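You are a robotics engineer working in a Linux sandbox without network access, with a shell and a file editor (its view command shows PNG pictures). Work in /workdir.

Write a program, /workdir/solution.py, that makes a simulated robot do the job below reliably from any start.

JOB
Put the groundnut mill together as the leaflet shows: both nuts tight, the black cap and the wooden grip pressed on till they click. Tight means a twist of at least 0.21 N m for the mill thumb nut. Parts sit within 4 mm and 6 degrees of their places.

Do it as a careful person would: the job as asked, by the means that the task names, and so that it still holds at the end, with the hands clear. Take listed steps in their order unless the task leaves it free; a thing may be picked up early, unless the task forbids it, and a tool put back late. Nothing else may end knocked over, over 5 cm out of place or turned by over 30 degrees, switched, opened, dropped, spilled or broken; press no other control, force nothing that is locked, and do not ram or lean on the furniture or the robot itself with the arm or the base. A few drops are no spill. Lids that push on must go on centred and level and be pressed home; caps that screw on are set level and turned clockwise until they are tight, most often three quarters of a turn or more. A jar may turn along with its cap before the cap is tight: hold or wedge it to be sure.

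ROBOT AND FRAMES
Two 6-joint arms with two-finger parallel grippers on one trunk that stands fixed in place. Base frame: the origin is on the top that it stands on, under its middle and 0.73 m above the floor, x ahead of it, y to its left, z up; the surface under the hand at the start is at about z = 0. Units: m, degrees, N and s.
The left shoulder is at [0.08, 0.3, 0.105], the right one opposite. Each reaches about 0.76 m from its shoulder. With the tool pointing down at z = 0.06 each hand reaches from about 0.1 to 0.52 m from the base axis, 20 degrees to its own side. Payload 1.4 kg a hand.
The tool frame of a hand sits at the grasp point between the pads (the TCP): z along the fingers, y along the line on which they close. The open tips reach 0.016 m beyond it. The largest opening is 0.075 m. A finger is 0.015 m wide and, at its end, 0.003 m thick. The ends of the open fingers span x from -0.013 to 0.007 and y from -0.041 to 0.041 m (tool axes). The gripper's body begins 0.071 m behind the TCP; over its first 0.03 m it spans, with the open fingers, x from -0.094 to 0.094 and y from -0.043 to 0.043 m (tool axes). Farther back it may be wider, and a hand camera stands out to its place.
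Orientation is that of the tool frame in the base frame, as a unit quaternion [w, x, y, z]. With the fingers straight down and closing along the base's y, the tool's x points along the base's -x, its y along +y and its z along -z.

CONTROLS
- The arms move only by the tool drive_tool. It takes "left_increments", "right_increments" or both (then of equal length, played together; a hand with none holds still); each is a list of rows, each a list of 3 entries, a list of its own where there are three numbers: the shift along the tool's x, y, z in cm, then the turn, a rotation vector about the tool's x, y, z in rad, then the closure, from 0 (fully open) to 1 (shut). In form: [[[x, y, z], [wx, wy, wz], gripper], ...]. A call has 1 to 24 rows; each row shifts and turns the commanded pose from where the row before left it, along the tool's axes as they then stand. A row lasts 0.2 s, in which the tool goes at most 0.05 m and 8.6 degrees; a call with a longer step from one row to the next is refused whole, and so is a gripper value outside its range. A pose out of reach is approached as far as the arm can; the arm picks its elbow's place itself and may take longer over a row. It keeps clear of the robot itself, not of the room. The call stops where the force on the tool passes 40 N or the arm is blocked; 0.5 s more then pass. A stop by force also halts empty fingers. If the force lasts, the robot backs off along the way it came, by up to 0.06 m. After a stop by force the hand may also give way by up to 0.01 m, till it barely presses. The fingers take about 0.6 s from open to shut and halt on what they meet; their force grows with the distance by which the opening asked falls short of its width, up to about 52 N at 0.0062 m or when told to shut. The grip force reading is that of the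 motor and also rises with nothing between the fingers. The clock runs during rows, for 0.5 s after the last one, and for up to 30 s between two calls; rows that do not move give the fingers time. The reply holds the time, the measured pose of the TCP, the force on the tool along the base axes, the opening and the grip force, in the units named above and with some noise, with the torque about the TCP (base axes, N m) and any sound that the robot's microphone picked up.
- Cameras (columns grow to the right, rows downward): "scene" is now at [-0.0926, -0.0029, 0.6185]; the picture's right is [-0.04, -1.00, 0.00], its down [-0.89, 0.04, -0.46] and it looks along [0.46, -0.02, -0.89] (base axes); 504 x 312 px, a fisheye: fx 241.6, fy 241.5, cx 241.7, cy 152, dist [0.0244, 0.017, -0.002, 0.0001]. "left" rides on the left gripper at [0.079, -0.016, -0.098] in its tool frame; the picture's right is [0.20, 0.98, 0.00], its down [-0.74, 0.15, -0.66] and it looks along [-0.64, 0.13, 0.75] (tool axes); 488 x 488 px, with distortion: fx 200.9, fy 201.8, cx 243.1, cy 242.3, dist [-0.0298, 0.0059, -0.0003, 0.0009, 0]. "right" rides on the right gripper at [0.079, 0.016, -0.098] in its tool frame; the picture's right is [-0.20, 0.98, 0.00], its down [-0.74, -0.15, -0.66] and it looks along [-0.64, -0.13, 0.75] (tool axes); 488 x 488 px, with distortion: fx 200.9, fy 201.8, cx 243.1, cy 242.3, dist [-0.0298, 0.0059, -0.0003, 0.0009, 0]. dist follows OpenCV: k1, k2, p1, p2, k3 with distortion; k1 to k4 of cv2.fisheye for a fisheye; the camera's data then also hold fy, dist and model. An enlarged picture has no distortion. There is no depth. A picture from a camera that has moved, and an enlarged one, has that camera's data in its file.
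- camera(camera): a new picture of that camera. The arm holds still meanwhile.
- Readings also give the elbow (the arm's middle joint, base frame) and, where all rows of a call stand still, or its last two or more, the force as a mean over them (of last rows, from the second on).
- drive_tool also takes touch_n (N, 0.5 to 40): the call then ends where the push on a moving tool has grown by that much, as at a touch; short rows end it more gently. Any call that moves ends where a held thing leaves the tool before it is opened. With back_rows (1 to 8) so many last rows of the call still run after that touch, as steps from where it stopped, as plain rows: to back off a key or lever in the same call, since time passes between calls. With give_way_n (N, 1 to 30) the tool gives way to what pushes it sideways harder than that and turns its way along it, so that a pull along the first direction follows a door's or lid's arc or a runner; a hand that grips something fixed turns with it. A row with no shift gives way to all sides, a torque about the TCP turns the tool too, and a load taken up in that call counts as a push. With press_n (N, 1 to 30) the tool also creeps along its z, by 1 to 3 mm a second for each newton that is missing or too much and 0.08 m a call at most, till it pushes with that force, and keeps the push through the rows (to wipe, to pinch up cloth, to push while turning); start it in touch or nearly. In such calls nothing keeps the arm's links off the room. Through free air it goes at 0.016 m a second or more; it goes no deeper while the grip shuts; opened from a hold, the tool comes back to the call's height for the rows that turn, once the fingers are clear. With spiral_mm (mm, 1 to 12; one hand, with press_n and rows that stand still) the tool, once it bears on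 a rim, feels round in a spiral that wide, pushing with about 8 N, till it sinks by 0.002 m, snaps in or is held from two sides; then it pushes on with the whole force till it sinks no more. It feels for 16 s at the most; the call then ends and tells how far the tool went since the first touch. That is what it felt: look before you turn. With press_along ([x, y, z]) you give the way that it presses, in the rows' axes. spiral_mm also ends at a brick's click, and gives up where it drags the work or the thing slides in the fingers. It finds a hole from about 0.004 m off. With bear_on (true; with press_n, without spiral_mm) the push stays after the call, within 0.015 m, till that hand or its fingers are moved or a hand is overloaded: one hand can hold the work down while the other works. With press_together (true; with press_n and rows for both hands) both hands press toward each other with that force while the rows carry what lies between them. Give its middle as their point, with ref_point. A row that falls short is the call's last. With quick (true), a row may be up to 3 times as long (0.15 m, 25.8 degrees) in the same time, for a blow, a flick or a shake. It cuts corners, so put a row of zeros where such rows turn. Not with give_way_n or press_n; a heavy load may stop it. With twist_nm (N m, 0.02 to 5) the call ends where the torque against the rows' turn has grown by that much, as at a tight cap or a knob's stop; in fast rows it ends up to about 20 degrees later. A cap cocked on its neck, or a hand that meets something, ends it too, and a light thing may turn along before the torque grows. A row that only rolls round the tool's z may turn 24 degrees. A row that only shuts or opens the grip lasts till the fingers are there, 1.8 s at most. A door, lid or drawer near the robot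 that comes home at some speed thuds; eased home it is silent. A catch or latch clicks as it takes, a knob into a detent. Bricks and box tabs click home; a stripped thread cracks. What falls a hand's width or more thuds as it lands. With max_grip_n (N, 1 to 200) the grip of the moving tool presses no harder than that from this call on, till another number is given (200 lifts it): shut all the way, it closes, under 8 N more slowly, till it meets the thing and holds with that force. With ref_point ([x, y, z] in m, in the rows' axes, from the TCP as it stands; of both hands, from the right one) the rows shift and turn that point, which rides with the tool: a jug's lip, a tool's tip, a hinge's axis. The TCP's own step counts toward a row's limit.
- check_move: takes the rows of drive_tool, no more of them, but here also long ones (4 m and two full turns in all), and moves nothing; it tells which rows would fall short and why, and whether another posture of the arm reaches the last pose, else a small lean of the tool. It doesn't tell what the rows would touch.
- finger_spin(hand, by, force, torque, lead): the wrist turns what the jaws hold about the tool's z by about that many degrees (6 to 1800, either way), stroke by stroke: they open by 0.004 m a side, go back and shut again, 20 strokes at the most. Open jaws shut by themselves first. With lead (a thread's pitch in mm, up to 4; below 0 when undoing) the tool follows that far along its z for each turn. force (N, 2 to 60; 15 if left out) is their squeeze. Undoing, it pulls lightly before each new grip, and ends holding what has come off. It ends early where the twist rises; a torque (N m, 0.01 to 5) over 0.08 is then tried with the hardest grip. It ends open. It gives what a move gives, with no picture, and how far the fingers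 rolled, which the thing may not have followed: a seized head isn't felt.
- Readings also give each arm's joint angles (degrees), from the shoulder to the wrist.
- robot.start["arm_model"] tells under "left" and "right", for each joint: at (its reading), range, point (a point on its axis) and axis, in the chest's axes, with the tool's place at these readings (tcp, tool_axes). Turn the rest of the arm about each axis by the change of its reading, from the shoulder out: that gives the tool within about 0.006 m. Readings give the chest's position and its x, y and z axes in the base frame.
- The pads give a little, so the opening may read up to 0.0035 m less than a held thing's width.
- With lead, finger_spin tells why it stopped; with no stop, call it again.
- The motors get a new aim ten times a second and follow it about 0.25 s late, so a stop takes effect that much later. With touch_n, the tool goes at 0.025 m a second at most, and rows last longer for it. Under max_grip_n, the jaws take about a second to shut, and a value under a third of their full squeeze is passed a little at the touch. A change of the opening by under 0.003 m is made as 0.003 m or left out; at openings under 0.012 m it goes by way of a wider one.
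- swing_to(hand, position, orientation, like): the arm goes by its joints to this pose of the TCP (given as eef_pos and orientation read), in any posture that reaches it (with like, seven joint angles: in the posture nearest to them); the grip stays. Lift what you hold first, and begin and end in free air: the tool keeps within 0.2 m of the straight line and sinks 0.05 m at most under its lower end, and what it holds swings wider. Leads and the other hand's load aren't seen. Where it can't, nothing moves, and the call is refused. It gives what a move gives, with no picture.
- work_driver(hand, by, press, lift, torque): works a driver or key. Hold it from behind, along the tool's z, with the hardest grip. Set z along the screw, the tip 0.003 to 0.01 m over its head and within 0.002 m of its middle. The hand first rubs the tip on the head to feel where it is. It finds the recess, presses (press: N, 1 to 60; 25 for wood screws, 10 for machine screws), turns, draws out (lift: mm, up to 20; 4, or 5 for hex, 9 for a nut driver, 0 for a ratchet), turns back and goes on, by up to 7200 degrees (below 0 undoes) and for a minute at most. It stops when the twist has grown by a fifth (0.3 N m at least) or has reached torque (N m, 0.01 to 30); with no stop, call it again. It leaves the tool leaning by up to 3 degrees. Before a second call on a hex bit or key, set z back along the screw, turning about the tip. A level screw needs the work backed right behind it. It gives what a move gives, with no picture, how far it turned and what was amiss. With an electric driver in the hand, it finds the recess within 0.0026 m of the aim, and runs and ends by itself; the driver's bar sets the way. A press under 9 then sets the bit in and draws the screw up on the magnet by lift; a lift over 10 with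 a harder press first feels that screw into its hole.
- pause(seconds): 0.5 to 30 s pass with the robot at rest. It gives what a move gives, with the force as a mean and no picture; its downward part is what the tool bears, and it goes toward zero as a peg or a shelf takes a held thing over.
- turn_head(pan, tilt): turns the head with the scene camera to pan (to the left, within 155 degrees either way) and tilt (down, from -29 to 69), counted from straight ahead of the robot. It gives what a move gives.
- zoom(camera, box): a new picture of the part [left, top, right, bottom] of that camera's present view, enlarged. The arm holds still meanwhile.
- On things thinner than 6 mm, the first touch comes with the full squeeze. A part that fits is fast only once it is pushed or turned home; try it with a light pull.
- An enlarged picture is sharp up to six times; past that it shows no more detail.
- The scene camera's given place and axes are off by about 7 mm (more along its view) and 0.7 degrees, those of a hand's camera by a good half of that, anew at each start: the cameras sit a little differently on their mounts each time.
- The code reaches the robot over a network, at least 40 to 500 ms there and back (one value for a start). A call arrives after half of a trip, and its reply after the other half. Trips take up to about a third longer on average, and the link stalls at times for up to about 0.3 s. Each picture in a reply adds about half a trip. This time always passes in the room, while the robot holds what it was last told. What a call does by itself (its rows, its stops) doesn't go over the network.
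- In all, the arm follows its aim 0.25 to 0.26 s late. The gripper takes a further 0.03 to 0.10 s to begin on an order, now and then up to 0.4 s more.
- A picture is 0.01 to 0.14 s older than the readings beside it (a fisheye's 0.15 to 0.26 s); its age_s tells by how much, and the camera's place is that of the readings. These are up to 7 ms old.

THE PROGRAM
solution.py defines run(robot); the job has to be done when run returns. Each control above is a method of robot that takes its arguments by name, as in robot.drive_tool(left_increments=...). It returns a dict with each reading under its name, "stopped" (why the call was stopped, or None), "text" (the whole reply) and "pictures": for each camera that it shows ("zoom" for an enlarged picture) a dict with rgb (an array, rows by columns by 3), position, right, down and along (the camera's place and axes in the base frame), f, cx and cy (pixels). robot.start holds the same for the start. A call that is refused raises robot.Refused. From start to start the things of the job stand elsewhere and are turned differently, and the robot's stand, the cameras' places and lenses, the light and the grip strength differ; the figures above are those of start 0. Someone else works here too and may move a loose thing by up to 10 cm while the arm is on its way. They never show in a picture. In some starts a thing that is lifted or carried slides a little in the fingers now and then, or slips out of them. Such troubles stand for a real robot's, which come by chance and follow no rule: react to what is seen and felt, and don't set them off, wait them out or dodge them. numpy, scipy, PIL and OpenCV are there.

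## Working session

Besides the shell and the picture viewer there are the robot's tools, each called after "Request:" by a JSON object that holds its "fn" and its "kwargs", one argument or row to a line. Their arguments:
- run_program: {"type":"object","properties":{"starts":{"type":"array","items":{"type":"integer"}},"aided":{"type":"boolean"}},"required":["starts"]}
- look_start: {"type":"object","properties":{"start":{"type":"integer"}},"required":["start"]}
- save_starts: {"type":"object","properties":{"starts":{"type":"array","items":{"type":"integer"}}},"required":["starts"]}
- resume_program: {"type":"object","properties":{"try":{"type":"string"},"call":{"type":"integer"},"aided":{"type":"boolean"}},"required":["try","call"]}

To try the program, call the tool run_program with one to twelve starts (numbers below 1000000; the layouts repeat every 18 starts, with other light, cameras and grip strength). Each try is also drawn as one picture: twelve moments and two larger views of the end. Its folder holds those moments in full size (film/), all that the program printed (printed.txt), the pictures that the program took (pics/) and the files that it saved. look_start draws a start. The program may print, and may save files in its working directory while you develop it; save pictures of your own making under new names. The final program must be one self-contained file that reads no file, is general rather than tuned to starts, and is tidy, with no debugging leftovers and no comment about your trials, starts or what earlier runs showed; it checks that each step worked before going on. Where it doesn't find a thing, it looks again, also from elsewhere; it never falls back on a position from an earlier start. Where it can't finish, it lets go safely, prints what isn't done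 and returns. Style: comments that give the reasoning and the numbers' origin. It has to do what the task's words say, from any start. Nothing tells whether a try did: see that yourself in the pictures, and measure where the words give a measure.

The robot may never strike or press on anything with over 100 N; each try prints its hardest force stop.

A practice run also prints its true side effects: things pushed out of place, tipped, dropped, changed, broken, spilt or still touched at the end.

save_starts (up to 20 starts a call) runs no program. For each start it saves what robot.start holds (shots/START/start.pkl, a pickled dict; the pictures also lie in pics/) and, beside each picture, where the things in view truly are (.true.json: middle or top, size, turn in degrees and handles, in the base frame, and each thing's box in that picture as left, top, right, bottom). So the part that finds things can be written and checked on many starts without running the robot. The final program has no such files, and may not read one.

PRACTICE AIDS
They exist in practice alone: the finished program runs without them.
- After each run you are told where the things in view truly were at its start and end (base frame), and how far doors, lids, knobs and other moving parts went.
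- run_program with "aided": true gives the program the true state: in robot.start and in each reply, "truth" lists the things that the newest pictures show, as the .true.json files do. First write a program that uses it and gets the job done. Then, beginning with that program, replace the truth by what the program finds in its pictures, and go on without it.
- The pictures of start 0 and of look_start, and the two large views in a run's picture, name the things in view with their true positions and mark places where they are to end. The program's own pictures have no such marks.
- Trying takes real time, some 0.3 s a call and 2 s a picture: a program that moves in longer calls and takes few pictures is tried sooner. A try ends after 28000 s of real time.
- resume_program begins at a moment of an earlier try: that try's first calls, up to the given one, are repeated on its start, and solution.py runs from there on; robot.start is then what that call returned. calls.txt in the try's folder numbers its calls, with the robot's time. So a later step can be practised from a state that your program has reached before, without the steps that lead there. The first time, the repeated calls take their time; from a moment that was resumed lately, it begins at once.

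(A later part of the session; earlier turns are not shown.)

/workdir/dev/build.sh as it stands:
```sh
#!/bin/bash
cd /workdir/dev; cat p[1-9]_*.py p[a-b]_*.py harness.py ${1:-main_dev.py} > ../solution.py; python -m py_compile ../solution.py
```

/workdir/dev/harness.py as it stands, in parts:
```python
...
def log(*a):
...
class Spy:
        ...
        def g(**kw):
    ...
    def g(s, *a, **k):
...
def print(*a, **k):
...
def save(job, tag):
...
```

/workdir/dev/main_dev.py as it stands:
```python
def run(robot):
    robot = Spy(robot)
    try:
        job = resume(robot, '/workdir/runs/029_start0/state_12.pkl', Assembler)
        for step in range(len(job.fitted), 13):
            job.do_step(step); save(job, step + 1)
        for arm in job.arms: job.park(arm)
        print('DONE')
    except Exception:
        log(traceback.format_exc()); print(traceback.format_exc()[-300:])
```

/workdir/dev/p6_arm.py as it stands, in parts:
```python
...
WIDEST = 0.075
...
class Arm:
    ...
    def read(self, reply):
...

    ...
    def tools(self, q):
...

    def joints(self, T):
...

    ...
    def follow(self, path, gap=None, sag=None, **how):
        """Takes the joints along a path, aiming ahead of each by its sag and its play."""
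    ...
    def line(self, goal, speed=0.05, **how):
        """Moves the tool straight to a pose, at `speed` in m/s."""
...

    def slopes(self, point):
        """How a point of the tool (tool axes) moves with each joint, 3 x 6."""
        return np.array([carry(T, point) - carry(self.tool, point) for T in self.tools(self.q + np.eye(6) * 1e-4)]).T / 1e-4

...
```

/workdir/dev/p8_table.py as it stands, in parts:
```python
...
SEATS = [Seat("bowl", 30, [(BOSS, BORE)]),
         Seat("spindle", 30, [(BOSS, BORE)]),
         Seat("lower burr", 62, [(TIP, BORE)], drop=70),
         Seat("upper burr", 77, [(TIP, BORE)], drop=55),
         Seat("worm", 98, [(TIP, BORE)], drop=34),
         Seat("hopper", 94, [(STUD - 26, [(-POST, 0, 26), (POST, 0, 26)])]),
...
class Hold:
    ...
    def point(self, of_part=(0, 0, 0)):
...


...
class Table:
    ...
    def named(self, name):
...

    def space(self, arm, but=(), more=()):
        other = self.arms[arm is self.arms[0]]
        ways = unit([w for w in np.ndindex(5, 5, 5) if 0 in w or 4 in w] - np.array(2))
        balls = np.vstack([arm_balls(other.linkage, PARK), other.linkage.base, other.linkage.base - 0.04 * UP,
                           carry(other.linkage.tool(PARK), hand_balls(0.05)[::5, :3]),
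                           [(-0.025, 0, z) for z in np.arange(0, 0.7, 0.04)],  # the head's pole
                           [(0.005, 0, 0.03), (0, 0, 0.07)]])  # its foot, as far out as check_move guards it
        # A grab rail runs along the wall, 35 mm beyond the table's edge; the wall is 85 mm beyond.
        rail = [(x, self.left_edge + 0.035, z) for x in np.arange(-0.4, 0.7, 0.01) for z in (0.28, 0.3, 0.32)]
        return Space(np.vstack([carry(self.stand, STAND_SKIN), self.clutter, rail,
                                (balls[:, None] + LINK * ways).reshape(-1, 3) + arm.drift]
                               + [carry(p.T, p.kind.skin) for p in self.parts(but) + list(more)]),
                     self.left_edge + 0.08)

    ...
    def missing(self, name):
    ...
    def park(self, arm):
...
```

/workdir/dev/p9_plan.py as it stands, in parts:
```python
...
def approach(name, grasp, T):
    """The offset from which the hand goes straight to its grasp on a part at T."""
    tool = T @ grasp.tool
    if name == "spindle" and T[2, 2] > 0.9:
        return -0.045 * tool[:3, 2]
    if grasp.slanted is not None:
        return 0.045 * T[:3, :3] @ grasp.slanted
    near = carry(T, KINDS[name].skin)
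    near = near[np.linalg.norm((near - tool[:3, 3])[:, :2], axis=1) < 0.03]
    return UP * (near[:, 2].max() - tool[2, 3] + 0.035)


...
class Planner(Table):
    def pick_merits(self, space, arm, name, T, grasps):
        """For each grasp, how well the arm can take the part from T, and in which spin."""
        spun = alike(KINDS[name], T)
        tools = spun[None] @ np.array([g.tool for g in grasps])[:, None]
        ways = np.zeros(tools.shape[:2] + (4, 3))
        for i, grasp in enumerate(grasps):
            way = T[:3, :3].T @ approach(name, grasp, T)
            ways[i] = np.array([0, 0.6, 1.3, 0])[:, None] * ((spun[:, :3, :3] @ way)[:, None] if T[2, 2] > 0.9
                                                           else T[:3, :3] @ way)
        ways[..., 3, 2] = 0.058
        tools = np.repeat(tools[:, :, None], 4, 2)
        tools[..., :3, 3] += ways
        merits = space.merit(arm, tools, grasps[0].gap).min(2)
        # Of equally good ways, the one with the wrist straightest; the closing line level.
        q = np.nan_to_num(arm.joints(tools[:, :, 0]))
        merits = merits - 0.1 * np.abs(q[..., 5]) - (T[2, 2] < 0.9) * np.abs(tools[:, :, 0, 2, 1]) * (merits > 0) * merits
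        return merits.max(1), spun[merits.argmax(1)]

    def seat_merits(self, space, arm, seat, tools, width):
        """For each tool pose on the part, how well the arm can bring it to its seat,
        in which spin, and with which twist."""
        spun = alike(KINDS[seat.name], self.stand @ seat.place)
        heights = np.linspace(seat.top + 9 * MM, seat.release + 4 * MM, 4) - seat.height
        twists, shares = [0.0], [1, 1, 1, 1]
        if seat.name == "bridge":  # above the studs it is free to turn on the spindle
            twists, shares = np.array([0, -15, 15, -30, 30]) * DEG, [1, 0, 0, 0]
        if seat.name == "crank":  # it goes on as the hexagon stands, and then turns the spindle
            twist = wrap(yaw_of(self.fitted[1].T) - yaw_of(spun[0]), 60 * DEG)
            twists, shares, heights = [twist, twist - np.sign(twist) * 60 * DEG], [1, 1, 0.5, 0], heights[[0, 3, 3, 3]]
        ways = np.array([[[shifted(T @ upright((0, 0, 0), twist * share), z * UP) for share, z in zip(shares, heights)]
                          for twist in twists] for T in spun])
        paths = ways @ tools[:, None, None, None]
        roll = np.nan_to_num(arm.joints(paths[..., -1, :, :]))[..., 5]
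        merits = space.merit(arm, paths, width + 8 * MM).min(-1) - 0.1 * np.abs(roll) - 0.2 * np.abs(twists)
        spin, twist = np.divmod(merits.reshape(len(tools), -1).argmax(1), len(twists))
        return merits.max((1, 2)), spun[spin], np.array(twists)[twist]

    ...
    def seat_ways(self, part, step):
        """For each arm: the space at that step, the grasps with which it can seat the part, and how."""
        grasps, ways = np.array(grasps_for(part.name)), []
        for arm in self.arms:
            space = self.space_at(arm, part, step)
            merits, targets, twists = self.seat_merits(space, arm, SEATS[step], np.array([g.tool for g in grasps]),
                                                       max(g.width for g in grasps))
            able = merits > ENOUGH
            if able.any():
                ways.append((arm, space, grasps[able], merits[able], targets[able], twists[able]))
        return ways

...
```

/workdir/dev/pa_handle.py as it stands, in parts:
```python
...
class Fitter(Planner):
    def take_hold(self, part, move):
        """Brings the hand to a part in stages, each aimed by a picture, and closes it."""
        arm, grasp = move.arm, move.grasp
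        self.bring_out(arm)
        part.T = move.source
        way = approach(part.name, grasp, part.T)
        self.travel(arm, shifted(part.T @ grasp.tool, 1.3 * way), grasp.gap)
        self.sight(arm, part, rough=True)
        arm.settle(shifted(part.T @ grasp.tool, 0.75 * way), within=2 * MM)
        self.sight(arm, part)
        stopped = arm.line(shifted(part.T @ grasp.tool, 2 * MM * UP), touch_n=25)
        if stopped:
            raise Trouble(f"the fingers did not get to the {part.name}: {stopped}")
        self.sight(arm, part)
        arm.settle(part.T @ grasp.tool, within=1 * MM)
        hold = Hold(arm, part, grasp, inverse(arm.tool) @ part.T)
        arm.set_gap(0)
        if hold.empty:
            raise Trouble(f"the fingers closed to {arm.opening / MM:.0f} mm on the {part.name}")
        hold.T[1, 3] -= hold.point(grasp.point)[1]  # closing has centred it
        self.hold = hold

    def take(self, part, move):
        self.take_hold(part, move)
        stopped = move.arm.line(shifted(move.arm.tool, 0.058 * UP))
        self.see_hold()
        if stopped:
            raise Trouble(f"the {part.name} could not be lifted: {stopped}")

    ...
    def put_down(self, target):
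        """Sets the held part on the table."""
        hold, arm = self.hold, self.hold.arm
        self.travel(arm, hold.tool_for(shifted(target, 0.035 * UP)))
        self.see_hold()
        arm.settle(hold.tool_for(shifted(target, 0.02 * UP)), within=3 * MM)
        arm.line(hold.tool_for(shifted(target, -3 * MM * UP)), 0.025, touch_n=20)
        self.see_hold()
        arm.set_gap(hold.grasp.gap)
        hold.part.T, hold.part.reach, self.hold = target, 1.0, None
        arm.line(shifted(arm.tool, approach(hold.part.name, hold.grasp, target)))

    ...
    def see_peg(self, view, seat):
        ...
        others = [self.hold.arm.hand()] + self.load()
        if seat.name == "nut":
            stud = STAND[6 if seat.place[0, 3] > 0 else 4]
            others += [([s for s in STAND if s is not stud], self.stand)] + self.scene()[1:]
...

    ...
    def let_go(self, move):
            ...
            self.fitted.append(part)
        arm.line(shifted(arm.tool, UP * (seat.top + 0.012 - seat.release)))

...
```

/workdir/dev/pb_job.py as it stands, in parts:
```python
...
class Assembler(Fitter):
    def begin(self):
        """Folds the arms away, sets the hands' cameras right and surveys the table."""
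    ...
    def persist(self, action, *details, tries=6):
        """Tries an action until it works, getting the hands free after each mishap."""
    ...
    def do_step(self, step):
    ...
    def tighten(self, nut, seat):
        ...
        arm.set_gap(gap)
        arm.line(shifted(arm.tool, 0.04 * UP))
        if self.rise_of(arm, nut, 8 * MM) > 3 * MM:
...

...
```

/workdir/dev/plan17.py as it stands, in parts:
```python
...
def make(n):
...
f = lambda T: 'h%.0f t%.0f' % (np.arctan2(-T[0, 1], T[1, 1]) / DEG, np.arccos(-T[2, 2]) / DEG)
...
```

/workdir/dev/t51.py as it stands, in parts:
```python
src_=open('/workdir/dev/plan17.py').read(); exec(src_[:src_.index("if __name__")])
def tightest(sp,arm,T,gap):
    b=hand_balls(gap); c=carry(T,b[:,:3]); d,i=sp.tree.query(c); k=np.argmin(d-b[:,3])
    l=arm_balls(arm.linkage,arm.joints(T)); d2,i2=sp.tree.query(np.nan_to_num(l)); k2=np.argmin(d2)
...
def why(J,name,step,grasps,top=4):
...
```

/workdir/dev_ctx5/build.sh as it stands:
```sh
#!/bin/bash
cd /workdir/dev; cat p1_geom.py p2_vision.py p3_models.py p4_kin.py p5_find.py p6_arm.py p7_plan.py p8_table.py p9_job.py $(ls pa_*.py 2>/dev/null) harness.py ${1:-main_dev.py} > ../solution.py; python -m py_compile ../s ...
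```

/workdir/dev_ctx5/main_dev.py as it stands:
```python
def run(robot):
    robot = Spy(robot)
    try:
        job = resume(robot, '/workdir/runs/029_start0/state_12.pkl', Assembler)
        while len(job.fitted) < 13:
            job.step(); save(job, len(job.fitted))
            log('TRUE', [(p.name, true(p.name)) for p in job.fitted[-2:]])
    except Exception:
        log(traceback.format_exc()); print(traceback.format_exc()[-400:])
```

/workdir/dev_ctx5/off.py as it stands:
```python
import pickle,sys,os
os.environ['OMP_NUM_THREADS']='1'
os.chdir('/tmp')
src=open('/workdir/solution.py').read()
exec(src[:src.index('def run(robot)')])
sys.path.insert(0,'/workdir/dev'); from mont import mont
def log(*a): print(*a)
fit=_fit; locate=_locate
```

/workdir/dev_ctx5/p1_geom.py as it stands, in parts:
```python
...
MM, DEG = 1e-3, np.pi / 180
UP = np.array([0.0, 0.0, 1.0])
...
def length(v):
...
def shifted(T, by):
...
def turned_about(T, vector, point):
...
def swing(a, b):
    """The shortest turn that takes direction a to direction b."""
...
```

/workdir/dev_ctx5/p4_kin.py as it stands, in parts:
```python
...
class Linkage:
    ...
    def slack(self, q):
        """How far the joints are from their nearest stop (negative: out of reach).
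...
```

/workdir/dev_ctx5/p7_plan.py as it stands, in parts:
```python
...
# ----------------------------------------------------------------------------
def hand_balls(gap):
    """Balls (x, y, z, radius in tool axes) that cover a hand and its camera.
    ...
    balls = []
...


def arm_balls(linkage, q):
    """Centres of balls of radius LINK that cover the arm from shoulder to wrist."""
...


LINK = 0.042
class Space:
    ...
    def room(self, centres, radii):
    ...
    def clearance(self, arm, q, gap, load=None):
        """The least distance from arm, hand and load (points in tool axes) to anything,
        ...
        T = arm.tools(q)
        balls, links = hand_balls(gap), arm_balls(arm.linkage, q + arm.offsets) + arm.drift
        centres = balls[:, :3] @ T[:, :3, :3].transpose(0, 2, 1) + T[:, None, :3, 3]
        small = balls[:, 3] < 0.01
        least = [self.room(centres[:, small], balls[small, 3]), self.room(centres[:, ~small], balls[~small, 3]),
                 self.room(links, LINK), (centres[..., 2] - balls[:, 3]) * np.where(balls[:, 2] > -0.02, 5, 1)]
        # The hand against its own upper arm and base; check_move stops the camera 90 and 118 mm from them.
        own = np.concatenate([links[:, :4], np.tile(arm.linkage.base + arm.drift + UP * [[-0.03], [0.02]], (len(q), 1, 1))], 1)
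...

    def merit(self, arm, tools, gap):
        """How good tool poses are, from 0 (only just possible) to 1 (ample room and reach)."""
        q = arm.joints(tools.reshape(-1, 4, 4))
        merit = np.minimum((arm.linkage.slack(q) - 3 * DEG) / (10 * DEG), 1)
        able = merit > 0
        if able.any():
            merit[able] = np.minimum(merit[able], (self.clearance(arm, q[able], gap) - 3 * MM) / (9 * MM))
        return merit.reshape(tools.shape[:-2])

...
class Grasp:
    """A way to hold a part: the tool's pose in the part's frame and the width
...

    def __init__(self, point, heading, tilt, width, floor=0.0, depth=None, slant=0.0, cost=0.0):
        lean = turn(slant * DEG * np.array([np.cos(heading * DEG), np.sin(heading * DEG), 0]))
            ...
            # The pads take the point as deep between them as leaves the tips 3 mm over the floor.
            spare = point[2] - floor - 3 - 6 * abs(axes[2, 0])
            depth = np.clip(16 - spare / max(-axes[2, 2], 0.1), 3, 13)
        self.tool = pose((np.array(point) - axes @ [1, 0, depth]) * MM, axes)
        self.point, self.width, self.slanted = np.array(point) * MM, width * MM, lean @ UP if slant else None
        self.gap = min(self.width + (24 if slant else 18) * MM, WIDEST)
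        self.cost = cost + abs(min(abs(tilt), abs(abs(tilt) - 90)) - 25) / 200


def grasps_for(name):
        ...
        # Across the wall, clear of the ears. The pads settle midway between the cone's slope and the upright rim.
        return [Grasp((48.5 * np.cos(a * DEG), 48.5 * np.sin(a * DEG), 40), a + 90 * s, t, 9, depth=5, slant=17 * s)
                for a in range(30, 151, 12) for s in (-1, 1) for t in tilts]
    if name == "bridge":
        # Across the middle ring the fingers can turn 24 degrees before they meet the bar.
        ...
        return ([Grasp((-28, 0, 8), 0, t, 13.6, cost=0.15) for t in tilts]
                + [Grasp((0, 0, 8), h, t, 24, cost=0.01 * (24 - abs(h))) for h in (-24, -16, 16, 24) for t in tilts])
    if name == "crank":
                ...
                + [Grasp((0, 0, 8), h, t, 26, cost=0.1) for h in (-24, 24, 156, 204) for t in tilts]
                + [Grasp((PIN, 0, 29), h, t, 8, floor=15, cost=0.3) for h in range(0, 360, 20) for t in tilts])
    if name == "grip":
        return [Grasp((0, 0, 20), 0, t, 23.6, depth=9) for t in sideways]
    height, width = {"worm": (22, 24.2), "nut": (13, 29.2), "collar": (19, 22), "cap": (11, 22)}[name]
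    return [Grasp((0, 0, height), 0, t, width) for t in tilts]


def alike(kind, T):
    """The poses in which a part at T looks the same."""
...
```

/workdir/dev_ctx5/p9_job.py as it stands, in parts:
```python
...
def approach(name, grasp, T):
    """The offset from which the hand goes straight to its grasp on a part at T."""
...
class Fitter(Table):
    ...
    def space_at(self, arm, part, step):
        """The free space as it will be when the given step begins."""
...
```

```bash
cd /workdir/dev; python - <<'EOF'
p='p7_plan.py'; s=open(p).read()
old=s[s.index("def hand_balls(gap):"):s.index("def arm_balls")]
new='''def hand_balls():
    """Balls (x, y, z, radius in tool axes) that cover a shut hand and its camera, and the
    way each goes as the hand opens. A finger is a wedge that widens away from the camera."""
    balls = []
    for z, xs, radius, out in ((13.5, (-2, 3.5), 2.5, 1.3), (7.5, (-9, -3, 3), 3.2, 2.2), (0, (-15, -6, 3.5), 4.5, 3),
                               (-11, (-24, -11, 2), 6.5, 4.5), (-24, (-35, -18, -1), 9, 7.5),
                               (-40, (-54, -29, -3), 12, 10.5), (-59, (-82, -56, -30, -4), 14, 12.5)):
        balls += [(x, side * out, z, radius) for x in xs for side in (-1, 1)]
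    sides = [np.sign(ball[1]) for ball in balls]
    balls += [(x, y, -84, 16) for x in (-82, -57, -32, -7) for y in (-28, 0, 28)]
    balls += [(-68, 0, -105, 30), (-40, 0, -125, 33), (-44, 0, -162, 36), (12, 0, -119, 12), (42, 0, -116, 16),
              (84, -16, -111, 22), (84, 16, -111, 22)]
    return np.array(balls) * MM, np.pad(sides, (0, len(balls) - len(sides))) / 2


HAND, OPENS = hand_balls()


'''
s=s.replace(old,new)
s=s.replace("""        balls, links = hand_balls(gap), arm_balls(arm.linkage, q + arm.offsets) + arm.drift
        centres = balls[:, :3] @ T[:, :3, :3].transpose(0, 2, 1) + T[:, None, :3, 3]
        small = balls[:, 3] < 0.01
        least = [self.room(centres[:, small], balls[small, 3]), self.room(centres[:, ~small], balls[~small, 3]),
                 self.room(links, LINK), (centres[..., 2] - balls[:, 3]) * np.where(balls[:, 2] > -0.02, 5, 1)]
""","""        links = arm_balls(arm.linkage, q + arm.offsets) + arm.drift
        centres = (HAND[:, :3] @ T[:, :3, :3].transpose(0, 2, 1) + T[:, None, :3, 3]
                   + OPENS[:, None] * (T[:, :3, 1] * np.reshape(gap, (-1, 1)))[:, None])
        small = HAND[:, 3] < 0.01
        least = [self.room(centres[:, small], HAND[small, 3]), self.room(centres[:, ~small], HAND[~small, 3]),
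                 self.room(links, LINK), (centres[..., 2] - HAND[:, 3]) * np.where(HAND[:, 2] > -0.02, 5, 1)]
""")
s=s.replace('''    def merit(self, arm, tools, gap):
        """How good tool poses are, from 0 (only just possible) to 1 (ample room and reach)."""
        q = arm.joints(tools.reshape(-1, 4, 4))
''','''    def merit(self, arm, tools, gaps):
        """How good tool poses are, from 0 (only just possible) to 1 (ample room and reach).
        There is one gap of the fingers for all, or one for each entry of the first axis."""
        q = arm.joints(tools.reshape(-1, 4, 4))
        gaps = np.repeat(gaps, len(q) // np.size(gaps))
''')
s=s.replace("(self.clearance(arm, q[able], gap) - 3 * MM)","(self.clearance(arm, q[able], gaps[able]) - 3 * MM)")
s=s.replace("""for h in (-24, -16, 16, 24) for t in tilts])""","""for h in (-24, -16, 16, 24) for t in tilts + (48, 54)])""")
s=s.replace("""        return [Grasp((0, 0, 20), 0, t, 23.6, depth=9) for t in sideways]
""","""        return ([Grasp((0, 0, 20), 0, t, 23.6, depth=9) for t in sideways]
                + [Grasp((0, 0, 28), 0, 90, 56, depth=9, slant=s, cost=0.3) for s in (-90, 90)])
""")
s=s.replace("""for h in range(0, 360, 20) for t in tilts])""","""for h in range(0, 360, 20) for t in tilts + (50,)])""")
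s=s.replace("lean @ UP if slant else None","lean @ UP if 0 < abs(slant) < 90 else None").replace("(24 if slant else 18)","(18 if self.slanted is None else 24)")
open(p,'w').write(s)
p='p8_table.py'; s=open(p).read()
s=s.replace("hand_balls(0.05)[::5, :3]","HAND[::5, :3]")
open(p,'w').write(s)
p='p9_plan.py'; s=open(p).read()
s=s.replace("space.merit(arm, tools, grasps[0].gap).min(2)","space.merit(arm, tools, [g.gap for g in grasps]).min(2)")
s=s.replace("def seat_merits(self, space, arm, seat, tools, width):\n        \"\"\"For each tool pose on the part,","def seat_merits(self, space, arm, seat, grasps):\n        \"\"\"For each grasp,")
s=s.replace("paths = ways @ tools[:, None, None, None]","paths = ways @ np.array([g.tool for g in grasps])[:, None, None, None]")
s=s.replace("""        merits = space.merit(arm, paths, width + 8 * MM).min(-1) - 0.1 * np.abs(roll) - 0.2 * np.abs(twists)
        spin, twist = np.divmod(merits.reshape(len(tools), -1).argmax(1), len(twists))""","""        merits = space.merit(arm, paths, [g.width + 8 * MM for g in grasps]).min(-1)
        merits -= 0.1 * np.abs(roll) + 0.2 * np.abs(twists)
        spin, twist = np.divmod(merits.reshape(len(grasps), -1).argmax(1), len(twists))""")
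s=s.replace("""self.seat_merits(space, arm, SEATS[step], np.array([g.tool for g in grasps]),
                                                       max(g.width for g in grasps))""","""self.seat_merits(space, arm, SEATS[step], grasps)""")
open(p,'w').write(s)
p='t51.py'; s=open(p).read()
s=s.replace("b=hand_balls(gap);","b=HAND.copy(); b[:,1]+=OPENS*gap;")
open(p,'w').write(s)
EOF
./build.sh; time python plan17.py 14 10 16 0 2>&1 | grep -v '^SURVEY\|^TRUTH\|^SWIVEL\|^$\|~~~'
```

```text
14 cpu 30 missing [] | bowl:l 0.42 | spindle:l 0.94 | lower b:r>[230 -10] 0.80 | lower b:l 0.98 | upper b:l 0.98 | worm:l 0.72 | hopper:l 0.32 | bridge:r>[230  20] 0.44 | bridge:l 0.20 | nut:l 0.98 | swivel l 119 | nut:l 0.98 | swivel l 119 | collar:l 0.63 | crank:l 0.41 | cap:l 0.84 | FAIL hoose_move(part,step),out)
  File "<string>", line 1595, in choose_move
Trouble: no arm can bring the grip from where it lies
10 cpu 35 missing [] | bowl:l 0.42 | spindle:l 0.94 | lower b:l 0.72 | upper b:r>[320 -10] 1.33 | upper b:l 0.98 | worm:l 0.72 | hopper:l 0.91 | bridge:l>[380  20] 0.47 | bridge:l>[320 -10] 0.63 | bridge:l 0.37 | nut:l 0.88 | swivel l 119 | nut:l 0.98 | swivel l 119 | collar:l 0.63 | crank:l>[367 -10] 0.83 | crank:l 0.54 | cap:l 0.84 | grip:l 0.49 | clamp r
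16 cpu 25 missing [] | bowl:l 0.42 | spindle:l 0.98 | lower b:l 0.84 | upper b:l 0.98 | worm:r>[350  20] 1.04 | worm:l 0.72 | hopper:l>[ 140 -130] 1.20 | hopper:l 0.91 | bridge:l 0.32 | nut:r>[350  20] 1.37 | nut:l 0.98 | swivel l 119 | nut:l 0.98 | swivel l 119 | collar:l 0.63 | crank:l 0.47 | cap:l 0.84 | grip:l 0.85 | clamp r
[ 0.61 -0.26  0.01]
0 cpu 24 missing ['grip'] | bowl:l 0.40 | spindle:r 0.98 | lower b:r 0.95 | upper b:l 0.95 | worm:r 0.65 | hopper:r 0.82 | bridge:r 0.63 | nut:r 0.90 | swivel l 119 | nut:l 0.96 | swivel r 105 | collar:l 0.51 | crank:l>[241 -33] 0.99 (5s) | crank:r 0.67 | cap:r 0.82 | grip:r 0.46 | clamp r
real	0m59.712s
user	1m51.914s
sys	0m2.370s
```

```bash
cd /workdir/dev; cat > t53.py <<'EOF'
src_=open('/workdir/dev/t51.py').read(); exec(src_[:src_.rindex("if __name__")])
J=make(14); part=J.named('grip')[0]; arm=J.arms[1]; sp=J.space_at(arm,part,12)
for g in grasps_for('grip')[-2:]:
    for S in alike(part.kind,part.T):
        T=S@g.tool
        if abs(T[2,1])<0.45 and T[2,2]<0:
            q=arm.joints(np.array([T,shifted(T,0.058*UP)]))
            if abs(np.nan_to_num(q[0,5]))<100*DEG and arm.linkage.slack(q)[0]>0: print(f(T),'%.0f'%(np.arcsin(T[2,1])/DEG),'slack',np.round(arm.linkage.slack(q)/DEG),'clear',np.round(sp.clearance(arm,np.nan_to_num(q),g.gap)*1000),'q',np.round(q[0]/DEG),tightest(sp,arm,T,g.gap))
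why(J,'grip',12,grasps_for('grip'),2)
EOF
python t53.py | grep -v 'TRUTH\|SURVEY'
```

```text
h-9 t40 -3 slack [18.  0.] clear [-5. 31.] q [ 30.  33.  36.  56. -26.  30.] ball [  84.   16. -111.   22.] -5 at [476. -11.  45.]; link 1 75 at [ 232. -310.  104.]
h-9 t50 -3 slack [38. 30.] clear [-1. 22.] q [ 32.  42.  56.  34. -32.  27.] ball [  84.   16. -111.   22.] -1 at [476. -11.  26.]; link 10 76 at [491. -10.  45.]
h-9 t60 -3 slack [51. 47.] clear [-21.   4.] q [ 33.  46.  71.  14. -37.  22.] ball [ -4.  50. -59.  14.] -8 at [545.   2.  45.]; link 10 55 at [476. -11.  45.]
h-9 t70 -3 slack [46. 46.] clear [-46.  -2.] q [ 35.  46.  81.  -8. -42.  15.] ball [ -4.  50. -59.  14.] -13 at [545.   2.  37.]; link 10 35 at [476. -11.  45.]
h-9 t80 -3 slack [43. 43.] clear [-70. -12.] q [ 36.  43.  88. -31. -45.   7.] ball [ -4.  50. -59.  14.] -9 at [545.   2.  26.]; link 10 20 at [476. -11.  45.]
h-9 t90 -3 slack [20. 29.] clear [-92. -34.] q [ 37.  37.  90. -54. -46.  -3.] ball [-30.  50. -59.  14.] -10 at [538.   2.  45.]; link 10 14 at [476. -11.  45.]
grip 12 left -0.30 [ 0.  0. 20.] h85 t51 slack [2. 2.] clear [-48.  24.] q [ -39.   37.   55.   33.   35. -116.] ball [-82.  33. -59.  14.] -10 at [521.  25.  45.]; link 10 45 at [476. -11.  45.]
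grip 12 left -0.49 [ 0.  0. 28.] h-9 t50 slack [22. 10.] clear [-1. 22.] q [-38.  32.  40.  35.  19. -21.] ball [  84.   16. -111.   22.] -1 at [476. -11.  26.]; link 6 62 at [393. 171. 205.]
grip 12 right -0.19 [ 0.  0. 20.] h-99 t30 slack [3. 3.] clear [ 6. 29.] q [ 15.  34.  43.  60.  22. 115.] ball [-82.  28. -84.  16.] 21 at [ 610. -206.   56.]; link 11 22 at [ 639. -206.  144.]
grip 12 right -0.24 [ 0.  0. 20.] h-96 t40 slack [3. 3.] clear [-37.  40.] q [ 26.  49.  72.  30. -17. 115.] ball [-82. -33. -59.  14.] 28 at [ 496. -134.    8.]; link 10 56 at [ 448. -118.   56.]
```

```bash
cd /workdir/dev; python - <<'EOF'
p='p7_plan.py'; s=open(p).read()
s=s.replace("""        self.point, self.width, self.slanted = np.array(point) * MM, width * MM, lean @ UP if 0 < abs(slant) < 90 else None
        self.gap = min(self.width + (18 if self.slanted is None else 24) * MM, WIDEST)
""","""        self.point, self.width, self.up = np.array(point) * MM, width * MM, lean @ UP
        self.gap = min(self.width + (24 if slant else 18) * MM, WIDEST)
""")
s=s.replace("""        return ([Grasp((0, 0, 20), 0, t, 23.6, depth=9) for t in sideways]
                + [Grasp((0, 0, 28), 0, 90, 56, depth=9, slant=s, cost=0.3) for s in (-90, 90)])
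""","""        # Taken a little askew, it turns square to the pads as they close.
        return [Grasp((0, 0, 20), 0, t, 23.6, depth=9, slant=s, cost=abs(s) / 60) for t in sideways for s in (0, -18, 18)]
""")
open(p,'w').write(s)
p='p9_plan.py'; s=open(p).read()
s=s.replace("""    if grasp.slanted is not None:
        return 0.045 * T[:3, :3] @ grasp.slanted
""","""    if name == "hopper" and T[2, 2] > 0.9:
        return 0.045 * T[:3, :3] @ grasp.up
""")
open(p,'w').write(s)
EOF
./build.sh; time python plan17.py 14 2 4 2>&1 | grep -v '^SURVEY\|^TRUTH\|^SWIVEL\|^$\|~~~'
```

```text
2 cpu 21 missing [] | bowl:l 0.41 | spindle:r 0.95 | lower b:l 0.95 | upper b:l 0.95 | worm:l 0.65 | hopper:l 0.84 | bridge:l 0.63 | nut:l 0.98 | swivel l 105 | nut:r 0.98 | swivel l 77 | collar:r 0.55 | crank:l 0.68 | cap:l 0.81 | grip:l>[254 -24] 0.84 | grip:r 0.87 | clamp r
14 cpu 30 missing [] | bowl:l 0.42 | spindle:l 0.94 | lower b:r>[230 -10] 0.80 | lower b:l 0.98 | upper b:l 0.98 | worm:l 0.72 | hopper:l 0.32 | bridge:r>[230  20] 0.44 | bridge:l 0.20 | nut:l 0.98 | swivel l 119 | nut:l 0.98 | swivel l 119 | collar:l 0.63 | crank:l 0.41 | cap:l 0.84 | FAIL hoose_move(part,step),out)
  File "<string>", line 1595, in choose_move
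Trouble: no arm can bring the grip from where it lies
4 cpu 27 missing [] | bowl:l 0.40 | spindle:r 0.98 | lower b:l 0.88 | upper b:r 0.95 | worm:l 0.66 | hopper:l 0.90 | bridge:r 0.63 | nut:r 0.87 | swivel l 119 | nut:r 0.93 | swivel r 105 | collar:r 0.59 | crank:l>[241 -33] 0.94 | crank:r 0.65 | cap:l 0.81 | grip:r 0.83 | clamp r
real	0m49.128s
user	1m17.602s
sys	0m1.445s
```

```bash
cd /workdir/dev; cat > t53.py <<'EOF'
src_=open('/workdir/dev/t51.py').read(); exec(src_[:src_.rindex("if __name__")])
J=make(14); part=J.named('grip')[0]; arm=J.arms[1]; sp=J.space_at(arm,part,12)
R=[]
for t in range(-130,131,8):
  for s in (-25,-18,0,18,25):
    if abs(t)<50: continue
    g=Grasp((0,0,20),0,t,23.6,depth=9,slant=s); g.gap=0.042
    for S in alike(part.kind,part.T):
        T=S@g.tool
        if abs(T[2,1])<0.3 and T[2,2]<0:
            q=arm.joints(np.array([T,shifted(T,0.058*UP)]))
            if arm.linkage.slack(q).min()>3*DEG: 
                c=sp.clearance(arm,np.nan_to_num(q),g.gap)
                R.append((c.min(),t,s,f(T),'%.0f'%(np.arcsin(T[2,1])/DEG),'slack',np.round(arm.linkage.slack(q)/DEG),'clear',np.round(c*1000),'q',np.round(q[0]/DEG),tightest(sp,arm,T,g.gap)))
for r in sorted(R,key=lambda r:-r[0])[:12]: print(*r[1:])
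EOF
python t53.py | grep -v 'TRUTH\|SURVEY'
```

```text
-50 -25 h56 t42 -10 slack [37. 27.] clear [ 7. 40.] q [ 23.  43.  55.  37.  14. -32.] ball [  84.   16. -111.   22.] 11 at [ 480. -142.   24.]; link 1 77 at [ 232. -310.  104.]
-50 -18 h63 t41 -11 slack [33. 21.] clear [ 7. 40.] q [ 22.  40.  51.  43.  18. -39.] ball [-35.  28. -24.   9.] 25 at [546.  -6.  45.]; link 1 73 at [ 232. -310.  104.]
-58 -25 h56 t35 -10 slack [21.  5.] clear [ 6. 40.] q [ 24.  36.  39.  53.   9. -32.] ball [  84.   16. -111.   22.] 22 at [ 472. -142.   32.]; link 1 70 at [ 232. -310.  104.]
54 0 h-99 t34 10 slack [3. 3.] clear [ 5. 25.] q [ 14.  35.  47.  56.  26. 115.] ball [-82.  28. -84.  16.] 18 at [ 608. -206.   48.]; link 11 13 at [ 636. -206.  136.]
```

```bash
cd /workdir/dev; python - <<'EOF'
p='p7_plan.py'; s=open(p).read()
s=s.replace("slant=0.0, cost=0.0):","slant=0.0, spare=18, cost=0.0):")
s=s.replace("""            spare = point[2] - floor - 3 - 6 * abs(axes[2, 0])
            depth = np.clip(16 - spare / max(-axes[2, 2], 0.1), 3, 13)""","""            free = point[2] - floor - 3 - 6 * abs(axes[2, 0])
            depth = np.clip(16 - free / max(-axes[2, 2], 0.1), 3, 13)""")
s=s.replace("self.width + (24 if slant else 18) * MM","self.width + spare * MM")
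s=s.replace("a + 90 * s, t, 9, depth=5, slant=17 * s)\n","a + 90 * s, t, 9, depth=5,\n                      slant=17 * s, spare=24)\n")
s=s.replace("slant=s, cost=abs(s) / 60) for t in sideways for s in (0, -18, 18)]","slant=s, cost=abs(s) / 60) for t in sideways for s in (0, -20, 20)]")
open(p,'w').write(s)
EOF
./build.sh; time python plan17.py 14 2>&1 | grep -v '^SURVEY\|^TRUTH\|^SWIVEL\|^$\|~~~'
```

```text
14 cpu 44 missing [] | bowl:l 0.42 | spindle:l 0.94 | lower b:r>[230 -10] 0.80 | lower b:l 0.98 | upper b:l 0.98 | worm:l 0.72 | hopper:l 0.32 | bridge:r>[230  20] 0.44 | bridge:l 0.20 | nut:l 0.98 | swivel l 119 | nut:l 0.98 | swivel l 119 | collar:l 0.63 | crank:l 0.41 | cap:l 0.84 | grip:r>[304 134] 0.04 | grip:l 0.89 | clamp r
real	0m44.898s
user	0m44.239s
sys	0m0.655s
```

```bash
cd /workdir/dev; python - <<'EOF'
p='p6_arm.py'; s=open(p).read()
s=s.replace('''    def slopes(self, point):''','''    def withdraw(self, by):
        """Shifts the tool straight by a vector, as far as the arm reaches."""
        path = self.joints([shifted(self.tool, share * by) for share in np.linspace(0, 1, int(length(by) / 0.01) + 2)[1:]])
        path = path[:np.argmin(np.r_[self.linkage.slack(path), -1] > 0)]
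        return self.follow(path) if len(path) else None

    def slopes(self, point):''')
open(p,'w').write(s)
p='pa_handle.py'; s=open(p).read()
s=s.replace("""        hold.T[1, 3] -= hold.point(grasp.point)[1]  # closing has centred it
""","""        # Closing has centred it and set it square to the pads.
        hold.T[1, 3] -= hold.point(grasp.point)[1]
        if part.name != "hopper":
            hold.T = turned_about(hold.T, swing(hold.T[:3, 2], hold.T[:3, 2] * [1, 0, 1]), hold.point(grasp.point))
""")
s=s.replace("stopped = move.arm.line(shifted(move.arm.tool, 0.058 * UP))","stopped = move.arm.withdraw(0.058 * UP)")
s=s.replace("arm.line(shifted(arm.tool, approach(hold.part.name, hold.grasp, target)))","arm.withdraw(approach(hold.part.name, hold.grasp, target))")
s=s.replace("arm.line(shifted(arm.tool, UP * (seat.top + 0.012 - seat.release)))","arm.withdraw(UP * (seat.top + 0.012 - seat.release))")
open(p,'w').write(s)
p='pb_job.py'; s=open(p).read()
s=s.replace("arm.line(shifted(arm.tool, 0.04 * UP))","arm.withdraw(0.04 * UP)")
s=s.replace("""        if seat.name == "nut":
            self.persist(self.tighten""","""        if seat.name == "spindle" and any(self.missing(later.name) for later in SEATS[step + 1:]):
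            self.persist(self.survey)  # in its holder it may have hidden something
        if seat.name == "nut":
            self.persist(self.tighten""")
open(p,'w').write(s)
open('main_dev.py','w').write('''def run(robot):
    robot = Spy(robot)
    try:
        job = Assembler(robot); job.begin()
        for step in range(len(job.fitted), 13):
            job.do_step(step); save(job, step + 1)
        for arm in job.arms: job.park(arm)
        print('DONE')
    except Exception:
        log(traceback.format_exc()); print(traceback.format_exc()[-300:])
''')
EOF
./build.sh; df -h /workdir | tail -1; du -sh ../runs/026_start0
```

```text
/dev/vda        252G  2.8G   79G   4% /
148M	../runs/026_start0
```

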